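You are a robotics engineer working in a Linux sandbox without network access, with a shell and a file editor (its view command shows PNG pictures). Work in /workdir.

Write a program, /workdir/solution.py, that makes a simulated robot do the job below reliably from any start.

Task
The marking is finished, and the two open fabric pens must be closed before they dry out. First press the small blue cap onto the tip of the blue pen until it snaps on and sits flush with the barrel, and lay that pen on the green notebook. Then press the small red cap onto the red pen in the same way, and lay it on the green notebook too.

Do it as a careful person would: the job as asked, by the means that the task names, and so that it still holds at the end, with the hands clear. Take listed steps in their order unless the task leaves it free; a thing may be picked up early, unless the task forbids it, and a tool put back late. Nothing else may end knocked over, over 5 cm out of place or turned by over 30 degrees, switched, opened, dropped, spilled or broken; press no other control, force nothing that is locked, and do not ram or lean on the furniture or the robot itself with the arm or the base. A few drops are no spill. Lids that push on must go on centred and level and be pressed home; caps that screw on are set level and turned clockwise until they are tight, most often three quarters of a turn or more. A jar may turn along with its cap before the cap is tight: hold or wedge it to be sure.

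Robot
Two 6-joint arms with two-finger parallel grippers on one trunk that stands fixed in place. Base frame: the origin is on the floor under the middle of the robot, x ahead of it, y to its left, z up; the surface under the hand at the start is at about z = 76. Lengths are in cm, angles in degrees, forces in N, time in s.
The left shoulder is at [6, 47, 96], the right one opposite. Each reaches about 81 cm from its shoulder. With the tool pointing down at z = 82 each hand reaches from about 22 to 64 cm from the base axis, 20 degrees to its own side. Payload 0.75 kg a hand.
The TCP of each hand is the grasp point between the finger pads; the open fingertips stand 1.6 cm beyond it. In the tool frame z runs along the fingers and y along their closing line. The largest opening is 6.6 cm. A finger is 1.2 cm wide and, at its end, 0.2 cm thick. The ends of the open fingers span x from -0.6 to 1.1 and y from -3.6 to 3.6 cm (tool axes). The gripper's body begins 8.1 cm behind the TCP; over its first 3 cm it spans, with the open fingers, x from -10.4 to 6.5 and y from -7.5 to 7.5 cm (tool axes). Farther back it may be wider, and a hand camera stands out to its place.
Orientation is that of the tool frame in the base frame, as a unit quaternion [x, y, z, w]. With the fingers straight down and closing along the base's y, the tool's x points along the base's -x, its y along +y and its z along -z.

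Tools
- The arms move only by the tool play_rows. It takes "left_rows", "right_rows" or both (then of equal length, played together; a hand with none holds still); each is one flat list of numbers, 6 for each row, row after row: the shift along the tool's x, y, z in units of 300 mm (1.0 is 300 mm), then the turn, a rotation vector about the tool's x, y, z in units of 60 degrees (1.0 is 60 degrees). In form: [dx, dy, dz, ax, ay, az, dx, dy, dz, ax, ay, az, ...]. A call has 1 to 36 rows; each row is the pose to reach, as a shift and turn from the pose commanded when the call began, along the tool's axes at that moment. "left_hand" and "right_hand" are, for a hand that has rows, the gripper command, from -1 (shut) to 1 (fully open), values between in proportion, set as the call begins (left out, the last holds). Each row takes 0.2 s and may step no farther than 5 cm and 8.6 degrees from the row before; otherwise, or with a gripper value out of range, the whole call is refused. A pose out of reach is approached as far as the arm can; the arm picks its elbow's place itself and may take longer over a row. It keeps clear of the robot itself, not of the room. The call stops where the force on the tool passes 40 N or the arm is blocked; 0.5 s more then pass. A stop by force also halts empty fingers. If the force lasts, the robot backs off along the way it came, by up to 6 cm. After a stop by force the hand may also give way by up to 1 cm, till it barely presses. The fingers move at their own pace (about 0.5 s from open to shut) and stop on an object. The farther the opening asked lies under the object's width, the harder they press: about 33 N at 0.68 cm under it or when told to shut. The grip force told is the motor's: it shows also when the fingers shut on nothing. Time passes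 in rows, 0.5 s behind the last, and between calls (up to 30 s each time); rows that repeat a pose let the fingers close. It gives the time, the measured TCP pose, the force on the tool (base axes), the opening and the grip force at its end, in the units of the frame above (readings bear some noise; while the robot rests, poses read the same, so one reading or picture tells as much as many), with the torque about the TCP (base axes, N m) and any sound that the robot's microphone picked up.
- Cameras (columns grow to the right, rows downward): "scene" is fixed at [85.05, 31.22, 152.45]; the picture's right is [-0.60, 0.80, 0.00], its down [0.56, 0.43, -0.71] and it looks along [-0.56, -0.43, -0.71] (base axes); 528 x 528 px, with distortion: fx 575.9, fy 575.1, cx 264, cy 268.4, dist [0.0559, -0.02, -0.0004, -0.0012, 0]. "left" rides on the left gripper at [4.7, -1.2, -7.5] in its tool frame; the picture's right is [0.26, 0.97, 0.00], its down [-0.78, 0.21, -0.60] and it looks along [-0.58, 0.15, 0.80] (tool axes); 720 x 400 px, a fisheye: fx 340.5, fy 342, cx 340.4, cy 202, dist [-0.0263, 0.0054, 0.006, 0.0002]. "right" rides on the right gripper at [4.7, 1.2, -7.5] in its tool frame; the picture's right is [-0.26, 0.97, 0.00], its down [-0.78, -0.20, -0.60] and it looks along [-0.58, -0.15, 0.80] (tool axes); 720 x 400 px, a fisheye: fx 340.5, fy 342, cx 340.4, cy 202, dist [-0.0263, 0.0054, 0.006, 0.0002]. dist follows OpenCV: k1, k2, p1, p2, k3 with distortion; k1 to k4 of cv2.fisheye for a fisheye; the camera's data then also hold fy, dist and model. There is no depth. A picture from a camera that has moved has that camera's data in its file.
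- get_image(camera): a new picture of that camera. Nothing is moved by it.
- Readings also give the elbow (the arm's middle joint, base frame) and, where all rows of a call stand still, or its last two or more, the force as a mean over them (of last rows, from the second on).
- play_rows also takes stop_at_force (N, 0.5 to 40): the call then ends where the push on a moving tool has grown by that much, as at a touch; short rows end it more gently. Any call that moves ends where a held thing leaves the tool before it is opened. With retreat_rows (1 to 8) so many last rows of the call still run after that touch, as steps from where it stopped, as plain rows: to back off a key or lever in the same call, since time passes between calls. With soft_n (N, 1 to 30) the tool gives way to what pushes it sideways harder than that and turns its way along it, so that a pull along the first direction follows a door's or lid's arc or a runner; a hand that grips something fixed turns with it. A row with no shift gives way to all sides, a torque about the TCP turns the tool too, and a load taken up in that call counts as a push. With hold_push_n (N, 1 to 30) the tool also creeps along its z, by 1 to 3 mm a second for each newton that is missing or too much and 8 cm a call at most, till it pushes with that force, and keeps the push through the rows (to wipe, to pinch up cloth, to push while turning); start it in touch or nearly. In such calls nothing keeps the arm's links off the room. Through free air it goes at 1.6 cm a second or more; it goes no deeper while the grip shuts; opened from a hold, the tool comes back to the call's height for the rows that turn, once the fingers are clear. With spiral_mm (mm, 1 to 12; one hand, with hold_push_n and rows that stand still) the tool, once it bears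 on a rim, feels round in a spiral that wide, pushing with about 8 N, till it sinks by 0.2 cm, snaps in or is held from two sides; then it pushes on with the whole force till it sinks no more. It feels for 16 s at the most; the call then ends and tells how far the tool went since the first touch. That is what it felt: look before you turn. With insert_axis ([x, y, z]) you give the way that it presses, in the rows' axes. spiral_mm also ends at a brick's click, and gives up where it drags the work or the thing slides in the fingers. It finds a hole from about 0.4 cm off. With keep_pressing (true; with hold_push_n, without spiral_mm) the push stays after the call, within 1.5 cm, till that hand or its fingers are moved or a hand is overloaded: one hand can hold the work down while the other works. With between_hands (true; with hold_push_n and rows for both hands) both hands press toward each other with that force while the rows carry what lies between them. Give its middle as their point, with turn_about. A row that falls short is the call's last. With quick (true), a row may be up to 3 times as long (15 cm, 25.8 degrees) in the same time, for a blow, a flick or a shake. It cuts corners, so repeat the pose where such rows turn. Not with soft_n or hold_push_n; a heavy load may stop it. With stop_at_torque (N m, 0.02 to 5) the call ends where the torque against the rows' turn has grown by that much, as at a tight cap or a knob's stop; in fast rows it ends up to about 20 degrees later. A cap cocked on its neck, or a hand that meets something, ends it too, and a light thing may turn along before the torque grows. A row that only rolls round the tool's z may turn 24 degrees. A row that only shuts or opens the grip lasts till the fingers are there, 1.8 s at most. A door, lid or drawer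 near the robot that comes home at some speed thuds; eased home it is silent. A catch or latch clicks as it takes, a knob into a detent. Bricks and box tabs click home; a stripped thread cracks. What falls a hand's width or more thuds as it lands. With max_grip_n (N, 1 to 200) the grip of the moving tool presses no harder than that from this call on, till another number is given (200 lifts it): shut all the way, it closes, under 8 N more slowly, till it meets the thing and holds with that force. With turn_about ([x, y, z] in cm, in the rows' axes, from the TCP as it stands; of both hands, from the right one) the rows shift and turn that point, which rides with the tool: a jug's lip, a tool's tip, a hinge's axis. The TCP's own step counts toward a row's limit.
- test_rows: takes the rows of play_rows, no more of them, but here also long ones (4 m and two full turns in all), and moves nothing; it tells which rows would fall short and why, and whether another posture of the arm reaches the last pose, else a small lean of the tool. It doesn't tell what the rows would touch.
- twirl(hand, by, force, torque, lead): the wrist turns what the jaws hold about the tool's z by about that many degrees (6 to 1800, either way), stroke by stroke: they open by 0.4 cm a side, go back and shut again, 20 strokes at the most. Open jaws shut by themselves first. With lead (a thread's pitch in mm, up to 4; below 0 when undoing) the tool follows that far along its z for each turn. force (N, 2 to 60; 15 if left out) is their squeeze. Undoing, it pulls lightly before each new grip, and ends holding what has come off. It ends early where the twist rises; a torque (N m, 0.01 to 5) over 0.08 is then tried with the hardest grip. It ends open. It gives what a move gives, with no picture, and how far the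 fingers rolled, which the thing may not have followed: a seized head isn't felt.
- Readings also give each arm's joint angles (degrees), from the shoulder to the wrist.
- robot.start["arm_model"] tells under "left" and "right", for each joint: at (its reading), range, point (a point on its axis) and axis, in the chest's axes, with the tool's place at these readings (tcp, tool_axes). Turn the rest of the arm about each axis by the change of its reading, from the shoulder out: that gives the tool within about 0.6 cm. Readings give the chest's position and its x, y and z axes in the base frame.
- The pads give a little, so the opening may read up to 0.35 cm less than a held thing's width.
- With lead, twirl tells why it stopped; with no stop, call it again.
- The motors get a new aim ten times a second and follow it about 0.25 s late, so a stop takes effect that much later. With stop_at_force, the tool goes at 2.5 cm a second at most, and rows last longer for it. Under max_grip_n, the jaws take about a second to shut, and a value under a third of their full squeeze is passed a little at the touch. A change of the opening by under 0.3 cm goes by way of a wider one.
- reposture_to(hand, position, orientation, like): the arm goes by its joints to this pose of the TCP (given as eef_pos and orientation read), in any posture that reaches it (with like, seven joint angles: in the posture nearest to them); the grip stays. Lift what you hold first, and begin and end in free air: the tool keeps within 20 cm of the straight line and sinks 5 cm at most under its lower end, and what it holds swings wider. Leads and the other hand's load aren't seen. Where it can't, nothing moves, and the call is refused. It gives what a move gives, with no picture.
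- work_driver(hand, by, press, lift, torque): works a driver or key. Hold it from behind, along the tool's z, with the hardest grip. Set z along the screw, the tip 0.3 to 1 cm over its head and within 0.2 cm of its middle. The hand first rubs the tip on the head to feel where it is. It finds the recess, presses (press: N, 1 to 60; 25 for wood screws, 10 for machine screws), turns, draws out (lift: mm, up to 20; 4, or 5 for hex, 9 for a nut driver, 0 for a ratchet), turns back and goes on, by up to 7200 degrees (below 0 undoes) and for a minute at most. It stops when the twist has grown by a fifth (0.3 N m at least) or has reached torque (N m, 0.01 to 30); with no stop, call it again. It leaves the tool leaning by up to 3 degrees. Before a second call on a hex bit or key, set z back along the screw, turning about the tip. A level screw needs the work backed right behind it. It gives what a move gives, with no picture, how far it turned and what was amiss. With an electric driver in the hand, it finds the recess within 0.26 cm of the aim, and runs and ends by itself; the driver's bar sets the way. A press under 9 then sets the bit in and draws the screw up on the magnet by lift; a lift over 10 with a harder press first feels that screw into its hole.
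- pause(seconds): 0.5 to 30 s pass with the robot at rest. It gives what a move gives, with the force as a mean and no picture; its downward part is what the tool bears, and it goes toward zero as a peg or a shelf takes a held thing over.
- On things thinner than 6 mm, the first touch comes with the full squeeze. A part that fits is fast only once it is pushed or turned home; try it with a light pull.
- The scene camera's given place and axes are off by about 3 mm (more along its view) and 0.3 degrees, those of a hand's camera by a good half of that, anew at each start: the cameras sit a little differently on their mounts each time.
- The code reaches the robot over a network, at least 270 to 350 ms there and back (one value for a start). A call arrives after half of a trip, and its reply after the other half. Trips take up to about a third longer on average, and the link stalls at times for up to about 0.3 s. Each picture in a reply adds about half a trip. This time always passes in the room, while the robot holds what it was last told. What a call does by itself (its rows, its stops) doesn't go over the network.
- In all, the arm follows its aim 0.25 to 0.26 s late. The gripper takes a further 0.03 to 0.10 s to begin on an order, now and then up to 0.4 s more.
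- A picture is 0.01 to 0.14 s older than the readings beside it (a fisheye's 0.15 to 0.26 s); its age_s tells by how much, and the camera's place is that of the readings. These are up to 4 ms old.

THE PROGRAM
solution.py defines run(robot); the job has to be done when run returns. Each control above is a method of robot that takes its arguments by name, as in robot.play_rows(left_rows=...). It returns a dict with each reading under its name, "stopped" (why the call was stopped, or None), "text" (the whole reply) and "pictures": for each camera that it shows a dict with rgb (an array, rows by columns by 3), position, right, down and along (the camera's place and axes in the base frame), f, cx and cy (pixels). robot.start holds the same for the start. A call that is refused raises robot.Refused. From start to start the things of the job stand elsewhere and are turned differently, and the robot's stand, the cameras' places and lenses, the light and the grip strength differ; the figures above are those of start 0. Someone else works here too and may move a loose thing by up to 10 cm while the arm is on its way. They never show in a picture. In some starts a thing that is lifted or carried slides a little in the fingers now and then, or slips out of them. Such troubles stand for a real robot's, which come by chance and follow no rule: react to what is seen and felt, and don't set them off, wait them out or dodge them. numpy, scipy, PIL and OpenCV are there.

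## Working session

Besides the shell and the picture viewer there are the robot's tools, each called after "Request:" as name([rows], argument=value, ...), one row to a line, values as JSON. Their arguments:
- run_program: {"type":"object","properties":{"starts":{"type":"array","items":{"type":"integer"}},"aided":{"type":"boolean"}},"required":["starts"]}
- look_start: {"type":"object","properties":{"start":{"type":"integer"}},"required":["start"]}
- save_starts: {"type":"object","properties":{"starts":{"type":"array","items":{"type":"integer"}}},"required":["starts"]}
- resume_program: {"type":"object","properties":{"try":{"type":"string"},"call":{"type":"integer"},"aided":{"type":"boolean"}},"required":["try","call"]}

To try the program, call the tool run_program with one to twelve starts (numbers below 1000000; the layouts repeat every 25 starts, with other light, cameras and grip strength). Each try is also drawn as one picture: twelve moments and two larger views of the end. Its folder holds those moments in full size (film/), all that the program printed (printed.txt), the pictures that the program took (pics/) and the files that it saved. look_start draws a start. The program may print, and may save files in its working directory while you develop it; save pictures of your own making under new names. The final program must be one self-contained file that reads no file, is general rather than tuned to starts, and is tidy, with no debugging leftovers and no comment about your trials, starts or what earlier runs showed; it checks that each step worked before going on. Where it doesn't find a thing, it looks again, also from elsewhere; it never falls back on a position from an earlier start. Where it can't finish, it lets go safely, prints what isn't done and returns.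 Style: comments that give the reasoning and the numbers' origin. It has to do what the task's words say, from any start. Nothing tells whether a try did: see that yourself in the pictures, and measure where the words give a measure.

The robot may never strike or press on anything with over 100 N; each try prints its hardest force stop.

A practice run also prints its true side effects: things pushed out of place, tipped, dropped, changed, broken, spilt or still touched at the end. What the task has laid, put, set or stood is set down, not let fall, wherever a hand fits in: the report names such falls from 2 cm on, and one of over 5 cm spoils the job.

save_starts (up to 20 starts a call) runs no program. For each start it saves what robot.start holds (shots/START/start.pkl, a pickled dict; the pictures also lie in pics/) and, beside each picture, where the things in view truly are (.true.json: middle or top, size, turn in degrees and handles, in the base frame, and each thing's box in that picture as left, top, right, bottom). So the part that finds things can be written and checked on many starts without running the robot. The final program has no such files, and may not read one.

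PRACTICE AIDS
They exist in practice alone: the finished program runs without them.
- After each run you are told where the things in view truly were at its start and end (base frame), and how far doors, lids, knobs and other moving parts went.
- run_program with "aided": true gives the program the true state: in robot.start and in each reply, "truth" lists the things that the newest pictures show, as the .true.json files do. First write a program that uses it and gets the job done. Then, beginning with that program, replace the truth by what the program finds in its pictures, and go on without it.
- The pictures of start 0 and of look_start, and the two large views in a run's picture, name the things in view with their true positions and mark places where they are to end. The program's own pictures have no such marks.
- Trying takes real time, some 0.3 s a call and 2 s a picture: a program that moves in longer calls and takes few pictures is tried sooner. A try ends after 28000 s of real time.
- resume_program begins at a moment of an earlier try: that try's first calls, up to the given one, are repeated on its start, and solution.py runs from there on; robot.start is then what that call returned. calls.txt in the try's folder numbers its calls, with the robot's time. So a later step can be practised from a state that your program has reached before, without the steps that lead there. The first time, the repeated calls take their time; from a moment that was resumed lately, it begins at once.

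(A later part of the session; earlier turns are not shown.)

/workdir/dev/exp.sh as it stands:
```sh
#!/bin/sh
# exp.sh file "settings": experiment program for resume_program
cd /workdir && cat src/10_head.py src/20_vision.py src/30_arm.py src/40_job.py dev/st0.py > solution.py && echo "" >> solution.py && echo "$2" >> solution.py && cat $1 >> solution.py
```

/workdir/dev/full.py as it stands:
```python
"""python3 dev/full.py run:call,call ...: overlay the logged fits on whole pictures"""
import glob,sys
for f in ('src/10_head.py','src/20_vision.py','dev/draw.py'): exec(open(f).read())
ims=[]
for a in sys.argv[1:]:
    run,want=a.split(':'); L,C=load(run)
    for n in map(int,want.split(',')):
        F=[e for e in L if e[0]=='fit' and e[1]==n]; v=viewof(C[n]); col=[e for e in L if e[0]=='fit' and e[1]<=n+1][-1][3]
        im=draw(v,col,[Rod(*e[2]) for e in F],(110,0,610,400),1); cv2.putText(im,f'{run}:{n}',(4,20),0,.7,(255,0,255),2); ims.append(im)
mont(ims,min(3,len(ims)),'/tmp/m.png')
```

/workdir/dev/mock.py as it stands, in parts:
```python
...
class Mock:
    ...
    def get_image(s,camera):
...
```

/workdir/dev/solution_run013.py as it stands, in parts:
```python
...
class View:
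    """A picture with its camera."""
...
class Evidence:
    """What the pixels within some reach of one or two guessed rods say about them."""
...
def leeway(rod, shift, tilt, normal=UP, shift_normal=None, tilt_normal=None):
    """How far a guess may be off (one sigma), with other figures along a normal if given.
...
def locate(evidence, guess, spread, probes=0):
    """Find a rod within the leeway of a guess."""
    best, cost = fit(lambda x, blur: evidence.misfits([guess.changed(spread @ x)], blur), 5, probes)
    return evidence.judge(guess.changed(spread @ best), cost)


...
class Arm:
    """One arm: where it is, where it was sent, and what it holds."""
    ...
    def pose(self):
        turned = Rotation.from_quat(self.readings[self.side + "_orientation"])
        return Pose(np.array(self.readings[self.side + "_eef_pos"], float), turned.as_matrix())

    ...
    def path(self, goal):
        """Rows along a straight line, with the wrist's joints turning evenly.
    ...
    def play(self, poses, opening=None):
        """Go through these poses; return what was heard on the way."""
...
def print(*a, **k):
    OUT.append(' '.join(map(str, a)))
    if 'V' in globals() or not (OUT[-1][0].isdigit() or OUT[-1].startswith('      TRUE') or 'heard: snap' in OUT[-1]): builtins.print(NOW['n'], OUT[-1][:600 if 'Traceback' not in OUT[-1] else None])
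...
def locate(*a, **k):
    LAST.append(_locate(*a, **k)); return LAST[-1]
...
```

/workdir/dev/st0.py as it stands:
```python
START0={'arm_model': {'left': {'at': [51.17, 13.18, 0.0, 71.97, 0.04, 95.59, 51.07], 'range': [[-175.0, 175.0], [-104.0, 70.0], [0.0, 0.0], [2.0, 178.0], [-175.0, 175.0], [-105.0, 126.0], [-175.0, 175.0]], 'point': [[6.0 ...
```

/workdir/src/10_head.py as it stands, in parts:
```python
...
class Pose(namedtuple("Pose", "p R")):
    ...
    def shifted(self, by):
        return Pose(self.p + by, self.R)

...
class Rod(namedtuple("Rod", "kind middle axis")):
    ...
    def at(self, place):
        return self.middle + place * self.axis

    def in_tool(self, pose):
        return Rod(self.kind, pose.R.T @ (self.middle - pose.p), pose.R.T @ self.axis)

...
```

View /tmp/m.png

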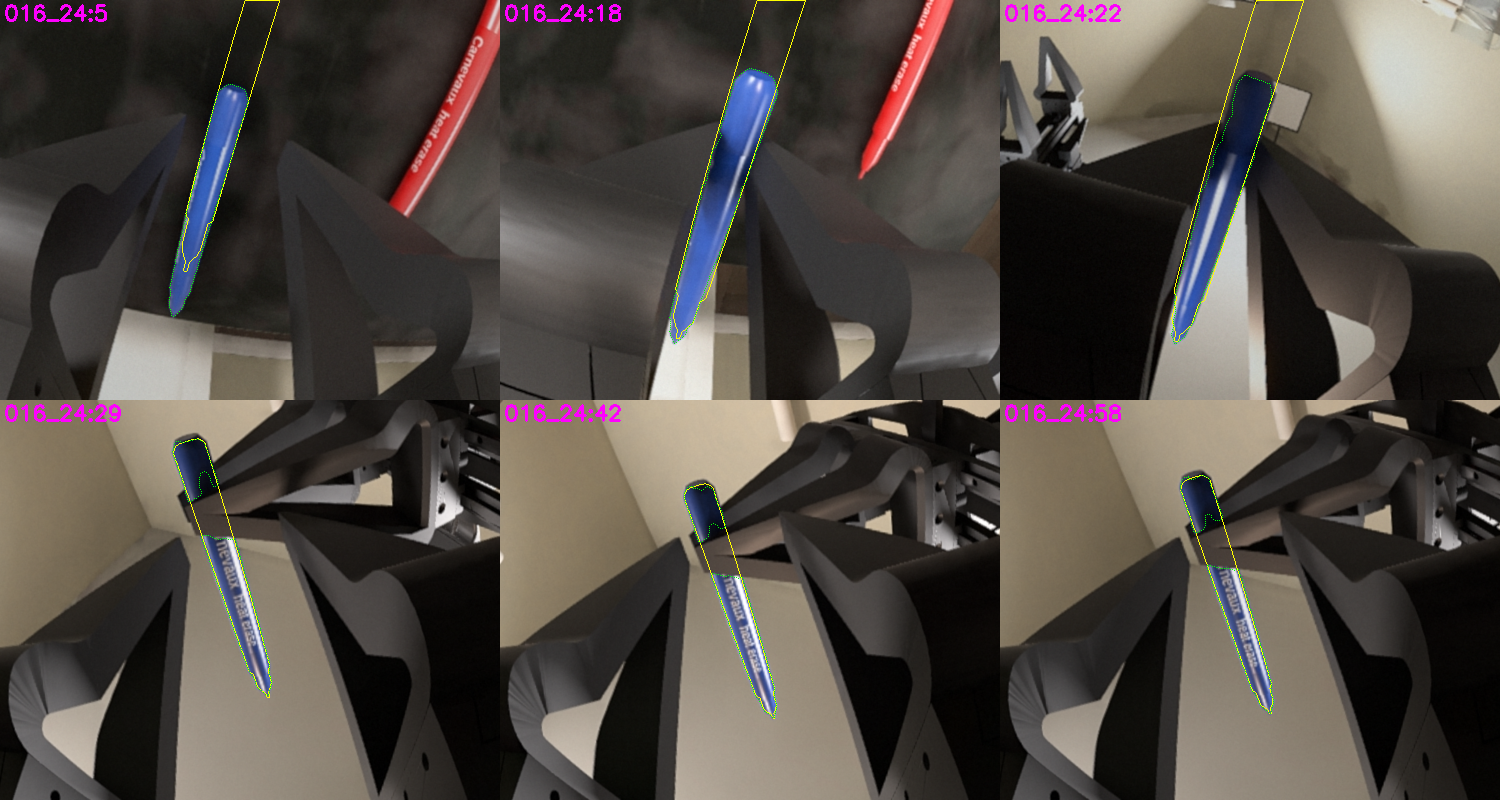

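```bash
cd /workdir && python3 dev/full.py 016_22:29,31,33,35,47,49; cat dev/t_depth.py; grep -h "sight" runs/01[0-6]*/trace.txt | grep "0.60 0.30" | sed 's/.*\(True\|False\)\] //' | sort | uniq -c | sort -k2 | awk '{printf "%s:%s/%s ", $1,$2,$3}'
```

```text
"""depth read from width vs. depth known from the table contact"""
import glob,re,sys
for f in sorted(glob.glob('src/*.py'))+['dev/draw.py']: exec(open(f).read())
def rod(s):
    k,a,b=re.search(r'([a-z]+)\[([^]]*)\]\[([^]]*)\]',s).groups(); return Rod(k,np.array(a.split(),float),unit(np.array(b.split(),float)))
def width(v,col,r,places):
    # half-width in cm at the rod's depth: by the mask, and by half of the brightness step
    W=[]
    for a in places:
        c=r.at(a); n=unit(np.cross(r.axis,c-v.eye)); s=np.linspace(-1,1,201); uv=v.project(c+s[:,None]*n)
        if not shows(v,uv).all(): continue
        m=ndimage.map_coordinates(v.mask(col).astype(float),uv.T[::-1],order=1)
        g=ndimage.map_coordinates(v.rgb[...,COLOURS[col][0]].astype(float),uv.T[::-1],order=3); d=np.gradient(ndimage.gaussian_filter1d(g,2))
        W.append((m.sum()*.005,(s[135+np.argmin(d[135:175])]-s[25+np.argmax(d[25:65])])/2,norm(c-v.eye)))
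    return np.median(W,axis=0)
R={}
for d in sorted(glob.glob('runs/01[23]*')):
    run=d[5:].replace('start',''); L,C=load(run); P=None
    for l in open(d+'/trace.txt'):
        w=l.split()
        if 'resting_rods' in l and '-> []' not in l: col=w[4]; far=int(w[0]),rod(l.split('->')[1])
        if ' sight ' in l and '->' in l: near=int(w[0]),rod(l.split('->')[1])
        if ' grip ' in l and 'held pen' in l and near[1].middle[2]<80:
            n=int(w[0]); P=posof(C[n],w[3]); side=w[3]
            if P.R[2,2]>-.99: P=None; continue
            z=P.p[2]-1.6+.53; out=[f'{z:.2f}']
            for name,(k,r) in (('far',far),('near',near)):
                v=viewof(C[k]); r2=r._replace(middle=v.at_height(v.project(r.middle),z)[0]); W=width(v,col,r2,np.linspace(-2,3,11)); R.setdefault((col,name),[]).append(W); out.append(f'{r.middle[2]-z:.2f} {W}')
        if P and 'held_match' in l and ' pen[' in l:
            k=int(w[0]); v=viewof(C[k]); h=rod(l.split('->')[1]); Q=posof(C[k],side); e=Q.R.T@(v.eye-Q.p); h=h._replace(middle=e+(h.middle-e)*(1.07-e[2])/(h.middle[2]-e[2]))
            W=width(v,col,h.in_base(Q),np.linspace(-2,0,11)); R.setdefault((col,'held'),[]).append(W); print(run,col,*out,W,'y',h.middle[1].round(2)); P=None
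for k,W in R.items(): print(k,np.median(W,axis=0).round(3).tolist())
1:100/163s 1:5/8s 1:5/8s 1:5/8s 1:6/11s 1:96/152s 1:a0.86/f0.99 1:a0.89/f0.61 1:a0.91/f1.00 1:a0.93/f0.99 1:a0.94/f0.98 1:a0.98/f0.98 1:a0.99/f0.99 1:a1.00/f0.25 1:a1.00/f0.69 1:a1.00/f0.85 2:a1.00/f0.93 2:a1.00/f0.95 1:a1.00/f0.96 2:a1.00/f0.97 17:a1.00/f0.98 43:a1.00/f0.99 20:a1.00/f1.00 
```

View /tmp/m.png

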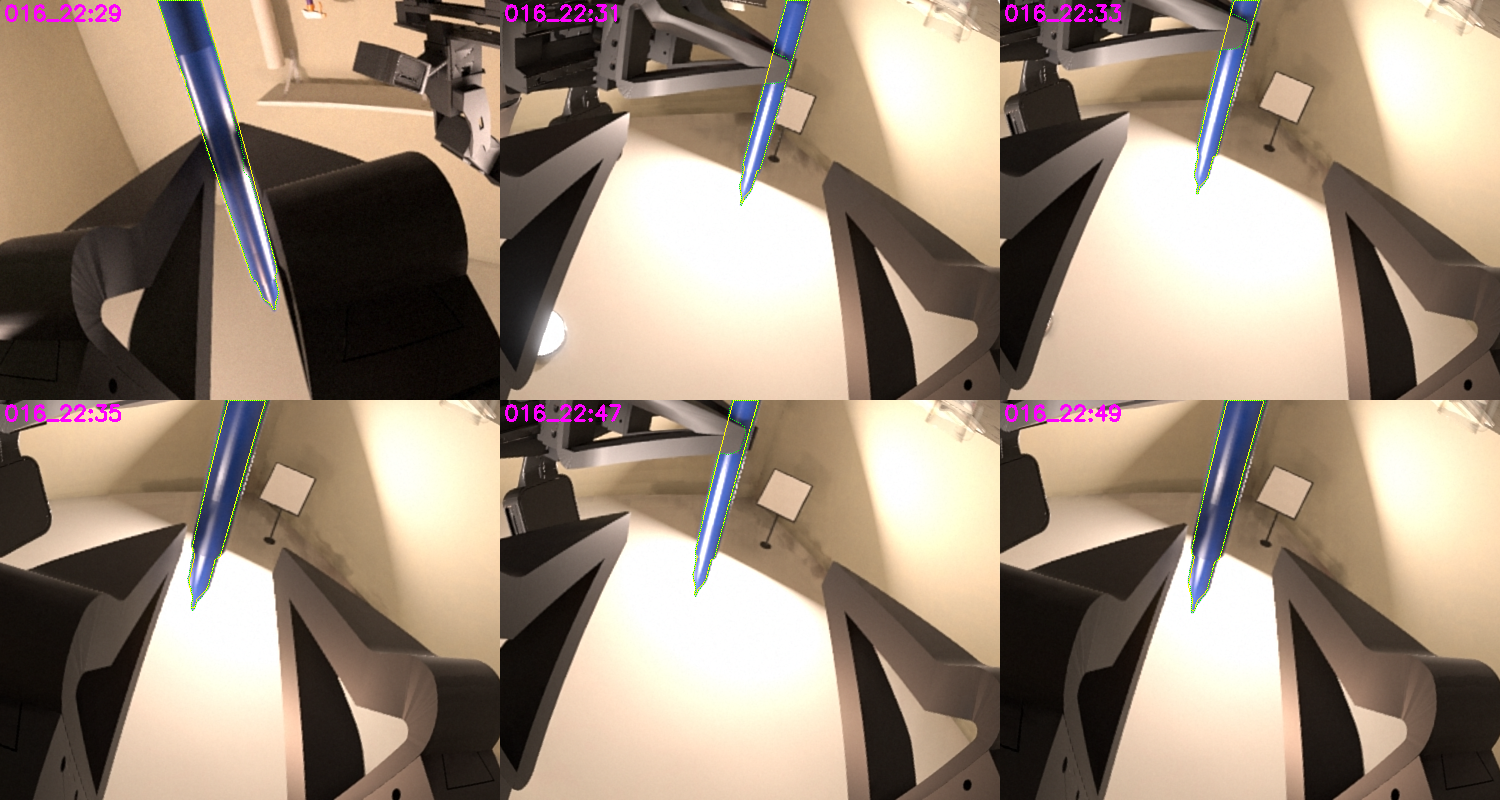

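```bash
cd /workdir && for d in runs/01[36]*; do echo -n "$d: "; grep -B1 "hand_over" $d/trace.txt | grep " grip " | sed 's/.* w/w/; s/.*RAISED.*/MISS/' | tr '\n' ' '; echo; done; grep -H "sight" runs/01[36]*/trace.txt | grep "0.60 0.30" | grep -v "a1.00 f\(0.9\|1.0\)" | sed 's/  */ /g' | cut -c1-220; grep -h held_match runs/01[36]*/trace.txt | sed 's/.*-> \[\([a-z]*\).* \(a[01].[0-9]*\) \(f[01].[0-9]*\) .*\(True\|False\).*/\1 \3 \2 \4/' | sort | awk '{k=$1; a[k]=a[k]" "substr($2,2)"/"substr($3,2)($4=="True"?"*":"")} END{for(k in a) print k, a[k]}'
```

```text
runs/013_start10: 
runs/013_start11: w0.9 w0.9 
runs/013_start12: w0.9 w0.9 
runs/013_start13: w0.88 w0.88 
runs/013_start14: w0.9 w0.9 w0.89 w0.9 
runs/013_start15: w0.93 w0.93 
runs/013_start16: w0.92 
runs/013_start17: w0.88 w0.91 
runs/013_start5: w0.76 w0.91 w0.67 
runs/013_start8: w0.9 w0.93 
runs/016_start10: w0.66 w0.76 
runs/016_start14: w0.72 w0.89 
runs/016_start16: w0.75 w0.75 
runs/016_start18: w0.68 w0.76 
runs/016_start19: w0.72 w0.74 
runs/016_start20: w0.69 w0.9 
runs/016_start21: w0.7 w0.87 
runs/016_start22: MISS MISS MISS MISS MISS MISS 
runs/016_start23: w0.72 w0.7 
runs/016_start24: MISS MISS w0.68 
runs/013_start5/trace.txt:6 11s sight right pen[ 73.97 -40.88 76.92][ 0.74 0.67 -0.04] 0.60 0.30 RAISED Setback('the blue pen is not before the right hand')
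runs/013_start5/trace.txt:26 41s sight right pen[ 82.21 -44.62 76.58][ 0.79 0.62 -0.04] 0.60 0.30 -> [pen[ 82.34 -45.01 76.34][ 0.83 0.53 -0.16], True] a1.00 f0.69
runs/013_start5/trace.txt:58 92s sight right pen[ 81.07 -47.58 76.86][ 0.89 0.45 -0.04] 0.60 0.30 -> [pen[ 81.08 -47.66 76.68][ 0.91 0.39 -0.12], True] a1.00 f0.85
runs/013_start8/trace.txt:110 178s sight left pen[33.1 13.95 77.24][ 0.02 1. -0.07] 0.60 0.30 -> [pen[33.43 14.02 77.31][ 0.01 1. -0.07], True] a0.94 f0.98
runs/016_start10/trace.txt:99 166s sight left pen[38.01 8.89 76.5 ][ 0.06 1. -0. ] 0.60 0.30 -> [pen[38.13 8.9 76.36][ 0.05 1. -0.01], True] a0.99 f0.99
runs/016_start14/trace.txt:96 152s sight left pen[34.22 14.63 76.67][0.13 0.99 0.03] 0.60 0.30 RAISED Setback('the red pen is not before the left hand')
runs/016_start18/trace.txt:96 166s sight left pen[38.11 8.24 76.34][ 0.02 1. -0.03] 0.60 0.30 -> [pen[38.25 8.33 76.29][ 0.02 1. -0.01], True] a0.93 f0.99
runs/016_start19/trace.txt:100 163s sight left pen[32.78 12.72 77.04][-0.05 1. -0.04] 0.60 0.30 RAISED Setback('the red pen is not before the left hand')
runs/016_start19/trace.txt:107 173s sight left pen[25.97 18.87 76.7 ][-0.03 1. -0.04] 0.60 0.30 -> [pen[26.75 19.09 76.81][-0.02 1. 0. ], False] a0.86 f0.99
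runs/016_start19/trace.txt:112 180s sight left pen[26.11 18.83 76.83][-0.03 1. -0.04] 0.60 0.30 -> [pen[26.73 19.06 76.91][-0.03 1. -0.02], True] a0.91 f1.00
runs/016_start20/trace.txt:8 17s sight left pen[41.32 14.23 76.81][ 0.02 1. -0.01] 0.60 0.30 -> [pen[40.95 13.31 76.53][-0.09 0.99 -0.08], False] a1.00 f0.25
runs/016_start22/trace.txt:5 8s sight left pen[40.91 3.89 76.41][-0.02 1. -0.01] 0.60 0.30 RAISED Setback('the blue pen is not before the left hand')
runs/016_start23/trace.txt:5 8s sight left pen[41.66 19.03 76.6 ][0.08 1. 0.01] 0.60 0.30 RAISED Setback('the blue pen is not before the left hand')
runs/016_start24/trace.txt:5 7s sight left pen[46.12 8.7 76.77][0.02 1. 0.01] 0.60 0.30 -> [pen[46.61 10.01 77.08][0.04 0.98 0.19], True] a0.89 f0.61
cap  0.50/1.00* 0.80/0.96* 0.81/0.98 0.83/0.93* 0.84/0.95* 0.86/0.98 0.87/0.93 0.87/0.94* 0.88/0.97 0.89/0.86 0.90/0.93* 0.90/0.99 0.91/0.99 0.91/1.00 0.92/0.82 0.92/0.90 0.92/0.92 0.92/1.00 0.92/1.00 0.92/1.00 0.93/0.83 0.93/0.95 0.93/0.96 0.93/0.99 0.94/0.90 0.94/0.97 0.95/0.87 0.95/0.94 0.95/1.00 0.96/0.90 0.96/0.96 0.96/0.98 0.97/0.87 0.97/0.97 0.97/1.00 0.99/0.96
pen  0.50/1.00 0.52/1.00* 0.54/1.00 0.59/1.00 0.62/1.00 0.62/1.00 0.63/1.00 0.63/1.00 0.64/1.00 0.64/1.00 0.64/1.00 0.65/1.00 0.65/1.00 0.65/1.00 0.65/1.00 0.65/1.00 0.65/1.00 0.65/1.00 0.66/1.00 0.66/1.00 0.66/1.00 0.66/1.00 0.70/0.99* 0.71/1.00 0.71/1.00* 0.73/1.00 0.76/1.00 0.82/0.99* 0.82/1.00 0.82/1.00 0.83/1.00 0.84/1.00 0.84/1.00 0.84/1.00 0.84/1.00 0.84/1.00* 0.85/1.00 0.86/1.00 0.86/1.00 0.87/1.00 0.88/1.00 0.89/0.99 0.89/1.00 0.89/1.00 0.90/0.98 0.90/1.00 0.90/1.00* 0.91/0.95 0.91/0.97 0.91/0.99 0.91/1.00 0.91/1.00 0.91/1.00 0.91/1.00 0.92/1.00 0.92/1.00 0.92/1.00 0.93/0.98 0.93/1.00 0.93/1.00 0.93/1.00 0.93/1.00 0.93/1.00 0.93/1.00 0.93/1.00 0.93/1.00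 0.93/1.00 0.93/1.00 0.94/1.00 0.94/1.00 0.94/1.00 0.94/1.00 0.94/1.00 0.94/1.00 0.95/1.00 0.95/1.00 0.95/1.00 0.95/1.00 0.96/0.98 0.96/0.99 0.96/1.00 0.96/1.00 0.96/1.00 0.96/1.00 0.97/0.99 0.97/0.99 0.97/1.00 0.97/1.00 0.97/1.00 0.97/1.00 0.98/1.00 0.98/1.00 0.98/1.00 0.98/1.00 0.98/1.00 0.99/0.99 0.99/0.99 0.99/1.00 0.99/1.00 0.99/1.00 0.99/1.00 0.99/1.00 0.99/1.00 0.99/1.00 1.00/0.99 1.00/0.99 1.00/1.00 1.00/1.00 1.00/1.00 1.00/1.00 1.00/1.00
capped  0.55/1.00 0.56/1.00 0.56/1.00 0.60/1.00 0.62/1.00 0.67/1.00 0.69/1.00 0.69/1.00 0.75/1.00 0.76/1.00 0.76/1.00 0.77/1.00 0.77/1.00 0.78/1.00 0.79/1.00 0.80/1.00 0.81/1.00 0.81/1.00 0.82/1.00 0.82/1.00 0.82/1.00 0.82/1.00 0.82/1.00 0.82/1.00 0.82/1.00 0.83/1.00 0.83/1.00 0.83/1.00 0.83/1.00 0.83/1.00 0.83/1.00 0.84/1.00 0.84/1.00 0.85/0.99 0.85/0.99 0.85/0.99* 0.85/1.00 0.85/1.00 0.85/1.00 0.85/1.00 0.86/0.95 0.86/0.96 0.86/0.96 0.86/0.99 0.86/0.99 0.86/1.00 0.86/1.00 0.86/1.00 0.86/1.00 0.87/0.99 0.87/0.99 0.87/1.00 0.87/1.00 0.87/1.00* 0.88/0.96 0.88/1.00 0.88/1.00 0.88/1.00 0.88/1.00 0.88/1.00 0.88/1.00 0.88/1.00 0.88/1.00 0.89/1.00 0.89/1.00 0.89/1.00 0.89/1.00 0.90/0.98 0.90/0.99 0.90/1.00 0.90/1.00 0.90/1.00 0.90/1.00 0.90/1.00 0.90/1.00* 0.91/0.96 0.91/0.97 0.91/0.98 0.91/0.98 0.91/1.00 0.91/1.00 0.91/1.00 0.91/1.00 0.91/1.00 0.91/1.00 0.91/1.00 0.92/0.96 0.92/0.97 0.92/0.99 0.92/1.00 0.92/1.00 0.92/1.00 0.92/1.00 0.93/0.97 0.93/1.00 0.93/1.00 0.93/1.00 0.93/1.00 0.93/1.00 0.94/0.99 0.94/0.99 0.94/1.00 0.94/1.00 0.94/1.00 0.94/1.00 0.94/1.00 0.94/1.00 0.95/0.99 0.95/1.00 0.95/1.00 0.95/1.00 0.95/1.00 0.95/1.00 0.95/1.00 0.96/0.99 0.96/1.00 0.96/1.00 0.96/1.00 0.96/1.00 0.96/1.00 0.96/1.00 0.96/1.00 0.97/0.98 0.97/0.99 0.97/0.99 0.97/1.00 0.97/1.00 0.97/1.00 0.97/1.00 0.98/0.99 0.99/0.98 0.99/0.98 0.99/0.99 0.99/1.00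 1.00/0.98
```

```bash
cd /workdir && cat > dev/e7.py <<'EOF'
np.set_printoptions(precision=2, suppress=True)
class Wrap:
    def __init__(s, r): s.r=r; s.start=dict(r.start); s.start.update(r.pause(seconds=0.5)); s.start['arm_model']=START0['arm_model']
    def __getattr__(s, n): return getattr(s.r, n)
def run(robot):
    robot=Wrap(robot); rd=dict(robot.start)
    T=Arm(robot,rd,SIDE); A=T.aim; res=[]
    for y in (-2,-1.2,0,1.2,2,1.2,0,-1.2):
        T.play(T.path(A.shifted(y*A.R[:,1]))+[A.shifted(y*A.R[:,1])],4.5)
        v=View(robot.get_image(camera=SIDE)['pictures'][SIDE]); e=Evidence(v,COL,[ROD],1.75)
        m=locate(e,ROD,leeway(ROD,0.5,4.5,T.pose.R[:,2],0.5),70); res.append((v.eye,m.rod))
        out=[]
        for eye,r in res[:-1]:
            n=np.cross(r.axis,r.middle-eye); ray=m.rod.at(PLACE)-v.eye; s=(eye-v.eye)@n/(ray@n)
            out.append(f'{(v.eye+s*ray-A.p)@A.R[:,2]:.2f}' if norm(eye-v.eye)>1.6 else '-')
        print(y,A.R.T@(T.pose.p-A.p),m.rod.in_tool(A).at(PLACE),m.rod.in_tool(A).axis,f'{m.agrees:.2f} {m.filled:.2f}',*out)
EOF
dev/exp.sh dev/e7.py "SIDE='left'; COL='blue'; PLACE=2.3; ROD=Rod('pen',np.array([39.93,-0.77,98.22]),unit([0.02,0.09,1]))"; grep -B5 hand_over runs/016_start{10,18}/trace.txt | sed 's/  */ /g' | cut -c1-220 | grep -v TRUE
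```

```text
runs/016_start10/trace.txt-64 105s sight right capped[37.2 -0.09 94.89][0.31 0.2 0.93] 2.50 1.00 -> [capped[37.08 0.32 94.34][0.26 0.26 0.93], True] a1.00 f0.92
runs/016_start10/trace.txt-66 108s sight right capped[37.08 0.32 94.34][0.26 0.26 0.93] 0.50 0.50 -> [capped[37.06 0.22 94.44][0.25 0.25 0.93], True] a1.00 f0.92
runs/016_start10/trace.txt-68 113s settle right P[36.31 -0.74 93.14]z[ 0.55 0.84 -0.01]x[-0.07 0.03 -1. ] -> None at [36.3 -0.77 93.03] lead [ 0.09 0.17 -0.18]
runs/016_start10/trace.txt-69 115s grip right capped[37.06 0.22 94.44][0.25 0.25 0.93] -> None held capped[-1.48 0. 1.13][-0.94 0. 0.34] w0.66
runs/016_start10/trace.txt:72 124s hand_over left [-1.70, 20] -> None 
--
runs/016_start10/trace.txt-158 265s sight right capped[37.07 -0.16 94.98][0.31 0.2 0.93] 2.50 1.00 -> [capped[36.36 -0.18 93.89][0.27 0.29 0.92], True] a1.00 f0.94
runs/016_start10/trace.txt-160 267s sight right capped[36.36 -0.18 93.89][0.27 0.29 0.92] 0.50 0.50 -> [capped[36.4 0.02 94.2 ][0.26 0.29 0.92], True] a1.00 f0.95
runs/016_start10/trace.txt-162 273s settle right P[35.63 -1.01 92.88]z[ 0.55 0.84 -0.04]x[-0.08 -0. -1. ] -> None at [35.61 -1. 92.82] lead [ 0.06 0.06 -0.22]
runs/016_start10/trace.txt-163 275s grip right capped[36.4 0.02 94.2 ][0.26 0.29 0.92] -> None held capped[-1.44 0. 1.17][-0.94 0. 0.34] w0.76
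runs/016_start10/trace.txt:166 283s hand_over left [-1.70, 20] -> None 
--
runs/016_start18/trace.txt-60 103s sight right capped[37.1 -0.18 95.1 ][0.3 0.22 0.93] 2.50 1.00 -> [capped[38.14 0.53 95.48][0.26 0.16 0.95], True] a1.00 f0.91
runs/016_start18/trace.txt-62 106s sight right capped[38.14 0.53 95.48][0.26 0.16 0.95] 0.50 0.50 -> [capped[37.95 0.42 95.51][0.27 0.17 0.95], True] a1.00 f0.92
runs/016_start18/trace.txt-64 112s settle right P[37.13 -0.44 94.02]z[0.56 0.83 0.05]x[-0.08 0.12 -0.99] -> None at [37.15 -0.48 93.96] lead [ 0.22 0.08 -0.28]
runs/016_start18/trace.txt-65 114s grip right capped[37.95 0.42 95.51][0.27 0.17 0.95] -> None held capped[-1.5 0. 1.22][-0.94 0. 0.34] w0.68
runs/016_start18/trace.txt:68 122s hand_over left [-1.70, 20] -> None 
--
runs/016_start18/trace.txt-152 263s sight right capped[37.14 -0.22 94.91][0.31 0.21 0.93] 2.50 1.00 -> [capped[37.63 -0.3 95.21][0.31 0.2 0.93], True] a1.00 f0.94
runs/016_start18/trace.txt-154 266s sight right capped[37.63 -0.3 95.21][0.31 0.2 0.93] 0.50 0.50 -> [capped[37.7 -0. 95.19][0.3 0.17 0.94], True] a1.00 f0.93
runs/016_start18/trace.txt-156 271s settle right P[36.86 -0.86 93.78]z[0.56 0.83 0.04]x[-0.12 0.12 -0.99] -> None at [36.92 -0.66 93.83] lead [ 0.19 0.03 -0.3 ]
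runs/016_start18/trace.txt-157 273s grip right capped[37.7 -0. 95.19][0.3 0.17 0.94] -> None held capped[-1.4 0. 0.95][-0.94 0. 0.34] w0.76
runs/016_start18/trace.txt:160 282s hand_over left [-1.70, 20] -> None 
```

Request:
resume_program(try="016_start22", call=35)

```text
start 22: the program ran to its end; ended at 76 s after 17 calls; force stops 0; side effects: blue pen is still touched; picture: runs/017_start22/film.png
truly, at the start (base frame, cm): blue fabric pen middle [41.3, 3.7, 76.5], turned -3.0 degrees; notebook middle [51.6, -24.2, 76.7], turned 76.0 degrees; red fabric pen middle [33.3, 3.7, 76.5], turned -3.0 degrees; pen cap middle [37.0, -17.0, 77.7], turned -90.0 degrees; pen cap middle [31.0, -17.0, 77.7], turned -90.0 degrees; pocket welt piece middle [67.0, -22.0, 76.1], its own corners [[58.0, -17.0, 76.0], [58.0, -27.0, 76.0], [76.0, -27.0, 76.1], [76.0, -17.0, 76.0]], 100% lying open; pattern weight middle [59.0, 13.5, 77.5], turned -90.0 degrees
truly, at the end (base frame, cm): blue fabric pen middle [37.0, -0.5, 96.3], turned 43.0 degrees; notebook middle [51.6, -24.2, 76.7], turned 76.0 degrees; red fabric pen middle [33.3, 3.7, 76.5], turned -3.0 degrees; pen cap middle [37.0, -17.0, 77.7], turned -90.0 degrees; pen cap middle [31.0, -17.0, 77.7], turned -90.0 degrees; pattern weight middle [59.0, 13.5, 77.5], turned -90.0 degrees; pattern weight middle [66.5, 13.7, 77.5], turned -70.0 degrees; pocket welt piece middle [67.0, -22.0, 76.1], its own corners [[58.0, -17.0, 76.0], [58.0, -27.0, 76.0], [76.0, -27.0, 76.1], [76.0, -17.0, 76.0]], 100% lying open; pattern weight middle [74.0, 13.3, 77.5], turned -50.0 degrees
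-2 [ 0.31 -2.05  0.09] [ 1.21 -0.27  2.82] [-1.   -0.01  0.03] 1.00 0.93
-1.2 [ 0.28 -1.46  0.08] [ 1.14 -0.38  2.92] [-1.    0.    0.04] 1.00 0.97 -
0 [ 0.2  -0.26  0.05] [ 1.02 -0.54  3.11] [-1.    0.01  0.03] 1.00 0.99 1.42 -
1.2 [ 0.14  0.97 -0.03] [ 0.96 -0.79  3.21] [-1.    0.01  0.01] 1.00 1.00 1.36 1.46 -
2 [ 0.12  1.07 -0.03] [ 0.96 -0.78  3.25] [-1.    0.03  0.01] 1.00 0.99 1.51 1.65 - -
1.2 [0.12 1.08 0.05] [ 0.95 -0.73  3.28] [-1.    0.03  0.01] 1.00 0.99 1.57 1.74 - - -
0 [0.19 0.07 0.12] [ 1.03 -0.53  3.22] [-1.    0.02  0.03] 1.00 1.00 1.59 - - - - -
-1.2 [ 0.28 -1.11  0.16] [ 1.17 -0.35  3.01] [-1.    0.02  0.04] 1.00 0.99 - - - 1.25 1.45 1.54 -
```

```bash
cd /workdir && V=1 python3 dev/mock.py 3:3 2>&1 | sed 's/  */ /g; s/\[ /[/g' | cut -c1-240 | sed -n 14,60p
```

```text
17 17 24s resting_rods view17 blue cap [36.79 -12.68 77.65] 14 -> [cap[37.05 -11.96 77.56][-0.01 -0.01 1. ]] 
18 18 27s settle right P[37.27 -11.7 81.56]z[0. 0. -1.]x[-0.66 -0.75 0. ] -> None at [37.27 -11.7 80.86] lead [0. -0. 0.]
19 19 27s sight right cap[37.05 -11.96 77.56][-0.01 -0.01 1. ] 0.60 0.30 -> [cap[37.06 -11.96 77.55][-0.01 -0. 1. ], True] a1.00 f1.00
20 20 30s settle right P[37.29 -11.7 79.05]z[0. 0. -1.]x[-0.66 -0.75 0. ] -> None at [37.29 -11.7 79.05] lead [0. -0. 0.]
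21 21 31s grip right cap[37.06 -11.96 77.55][-0.01 -0. 1. ] -> None held cap[0.35 0. 1.5 ][0.01 0. -1. ] w0.9
21 EVENT drop 16 right ('blue', 'cap')
21 [34.74 -13.82 76.55] [-0.91 0.41 0. ]
22 Trying again: the right hand has lost what it held.
23 23 33s resting_rods view23 blue cap [36.79 -12.68 77.65] 65 -> [cap[34.59 -13.9 76.45][0.95 -0.32 0.02]] 
24 24 33s held_match view24 pen[2.25 0. 1.61][-1. 0. -0.] -> [pen[2.21 0.04 1.6 ][-1. 0. -0.] a1.00 f1.00 c2.9, False] gain 0.0
26 26 37s resting_rods view26 blue cap [34.59 -13.9 76.45] 14 -> [cap[34.83 -13.87 76.34][-0.91 0.41 0. ]] 
27 27 40s settle right P[34.88 -13.89 79.74]z[0. 0. -1.]x[-0.91 0.41 0. ] -> None at [34.88 -13.89 79.74] lead [0. 0. 0.]
28 28 40s sight right cap[34.83 -13.87 76.34][0.91 -0.41 -0. ] 0.60 0.30 -> [cap[34.8 -13.88 76.33][0.91 -0.4 0.05], True] a1.00 f1.00
29 29 43s settle right P[34.85 -13.9 79.21]z[0. 0. -1.]x[-0.91 0.4 0. ] -> None at [34.85 -13.9 79.21] lead [0. 0. 0.]
35 35 51s lower right -> True at [34.85 -13.9 77.91] lead [0. 0. 0.]
36 36 52s grip right cap[34.8 -13.88 76.33][0.91 -0.4 0.05] -> None held cap[0.05 0. 1.58][-1. 0. -0.05] w0.9
40 40 63s held_match view40 cap[0.05 0. 1.58][-1. 0. -0.05] -> [cap[0.04 -0.03 1.57][-1. 0. -0.07] a1.00 f1.00 c6.5, False] gain 1.1
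42 42 68s held_match view42 pen[2.25 0. 1.61][-1. 0. -0.] -> [pen[2.21 0.04 1.6 ][-1. 0. -0.] a1.00 f1.00 c2.9, False] gain 0.0
43 43 71s settle right P[31.73 -8. 102.59]z[0.55 0.83 -0.05]x[-0.03 -0.04 -1. ] -> None at [31.73 -8. 102.59] lead [0. -0. 0.]
45 45 71s paired_match 2.40 -> [0.03 0.4 -0.16 -0.06 -0.12 0. ] a0.99 f0.98 a0.96 f0.98 OFF [-4.4 -7.12 -1.12] gap -0.77 ang [0.66 1.82 0.22]
45 EVENT slide 32 right ('blue', 'cap')
45 [36.72 -0.02 105.45] [-0.02 -0.01 -1. ]
46 46 75s settle right P[35.97 -1.16 105.6 ]z[0.55 0.84 -0.02]x[-0.02 -0.01 -1. ] -> None at [35.97 -1.16 105.6 ] lead [-0. -0. 0.]
48 48 75s paired_match 0.40 -> [0.12 0.57 -0.15 -0.05 -0.1 0. ] a0.99 f0.99 a1.00 f0.99 OFF [-0.21 -0.2 -0.03] gap 1.23 ang [0.13 2.04 0.19]
49 49 78s settle right P[36.18 -1.03 105.55]z[0.54 0.84 0.01]x[-0.01 0.02 -1. ] -> None at [36.18 -1.03 105.55] lead [0. -0. 0.]
51 51 78s paired_match 0.40 -> [0.13 0.57 -0.18 -0.05 -0.1 0. ] a0.99 f0.98 a1.00 f0.99 OFF [-0.01 -0. -0. ] gap 1.67 ang [0.07 -0.21 -0.02]
58 58 87s press left right [-0.04 -0.1 0.99] 1.67 -> False 
60 Trying again: the nib has not gone into the cap.
61 61 93s held_match view61 pen[2.25 0. 1.61][-1. 0. -0.] -> [pen[2.21 0.04 1.6 ][-1. 0. -0.] a1.00 f1.00 c2.9, False] gain 0.0
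61 Trying again: the right hand finds no place for the cap.
62 62 93s held_match view62 pen[2.25 0. 1.61][-1. 0. -0.] -> [pen[2.21 0.04 1.6 ][-1. 0. -0.] a1.00 f1.00 c2.9, False] gain 0.0
62 Trying again: the right hand finds no place for the cap.
63 63 93s held_match view63 pen[2.25 0. 1.61][-1. 0. -0.] -> [pen[2.21 0.04 1.6 ][-1. 0. -0.] a1.00 f1.00 c2.9, False] gain 0.0
63 Trying again: the right hand finds no place for the cap.
64 64 93s held_match view64 pen[2.25 0. 1.61][-1. 0. -0.] -> [pen[2.21 0.04 1.6 ][-1. 0. -0.] a1.00 f1.00 c2.9, False] gain 0.0
64 Trying again: the right hand finds no place for the cap.
65 65 93s held_match view65 pen[2.25 0. 1.61][-1. 0. -0.] -> [pen[2.21 0.04 1.6 ][-1. 0. -0.] a1.00 f1.00 c2.9, False] gain 0.0
65 Trying again: the right hand finds no place for the cap.
66 66 93s held_match view66 pen[2.25 0. 1.61][-1. 0. -0.] -> [pen[2.21 0.04 1.6 ][-1. 0. -0.] a1.00 f1.00 c2.9, False] gain 0.0
66 Giving up: the right hand finds no place for the cap. Not done: cap the blue pen; lay the blue pen on the notebook; cap the red pen; lay the red pen on the notebook; see that the blue pen still lies there.
66 While withdrawing: the right hand finds no place for the cap.
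69 69 105s settle left P[41.29 11.02 80.7 ]z[-0. -0. -1.]x[-0. -1. 0.] -> None at [41.29 11.02 80.7 ] lead [-0. 0. 0.]
80 80 120s lower left -> True at [41.29 11.02 77.9 ] lead [-0. 0. 0.]
81 FELL ('blue', 'pen') 1.0481249509514043
83 83 124s set_down left P[41.29 11.02 78.2 ]z[-0. -0. -1.]x[-0. -1. 0.] -> None 
86 FAILED t 132 calls 62 pics 24 [-30.1, -32.3, -8.7, -15.8]
```

```bash
cd /workdir && grep -h "sight" runs/01[36]*/trace.txt | grep -v "0.60 0.30" | sed 's/.*\] \([0-9.]*\) [0-9.]* -> .*\(True\|False\)\] /\1 /' | sort -k1,1 -k3,3 | awk '{printf "%s:%s/%s ", $1,$2,$3}' | sed 's/a1.00\///g; s/0.50://g; s/2.50:/F/g'
```

```text
f0.77 f0.78 f0.78 f0.78 f0.78 f0.79 f0.79 f0.80 f0.82 f0.86 f0.87 f0.88 f0.89 f0.89 f0.89 f0.90 f0.91 f0.91 f0.91 f0.91 f0.91 f0.91 f0.92 f0.92 f0.92 f0.92 f0.92 f0.92 f0.92 f0.92 f0.92 f0.93 f0.93 f0.93 f0.93 f0.94 f0.94 f0.94 f0.94 f0.94 f0.94 f0.94 f0.95 f0.95 f0.95 f0.96 f0.97 f0.98 f0.99 f0.99 f0.99 f0.99 Fa0.94/f0.66 Fa0.97/f0.73 Fa0.99/f0.77 Fa0.96/f0.78 Fa0.97/f0.78 Fa0.99/f0.78 Fa0.99/f0.79 Fa0.99/f0.79 Ff0.79 Ff0.79 Fa0.99/f0.80 Fa0.99/f0.80 Ff0.80 Fa0.99/f0.81 Fa0.99/f0.81 Fa0.99/f0.81 Fa0.99/f0.82 Fa0.98/f0.84 Fa0.99/f0.84 Fa0.99/f0.84 Fa0.99/f0.84 Ff0.84 Ff0.84 Ff0.84 Ff0.84 Fa0.96/f0.85 Fa0.99/f0.85 Ff0.85 Ff0.86 Ff0.86 Ff0.86 Ff0.86 Ff0.87 Ff0.87 Ff0.87 Ff0.88 Ff0.88 Ff0.88 Fa0.99/f0.89 Fa0.99/f0.89 Ff0.89 Ff0.89 Ff0.89 Ff0.89 Ff0.89 Ff0.90 Ff0.90 Ff0.90 Fa0.99/f0.91 Ff0.91 Ff0.91 Ff0.91 Ff0.91 Fa0.99/f0.92 Ff0.92 Ff0.92 Ff0.92 Fa0.99/f0.93 Ff0.93 Ff0.93 Ff0.93 Ff0.93 Ff0.93 Ff0.94 Ff0.94 Ff0.94 Ff0.94 Ff0.94 Ff0.94 Ff0.94 Ff0.94 Ff0.95 Ff0.95 Ff0.95 Ff0.95 Ff0.95 Ff0.96 Ff0.96 Ff0.96 Fa0.99/f0.97 Giving:up:/the Giving:up:/the 
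```

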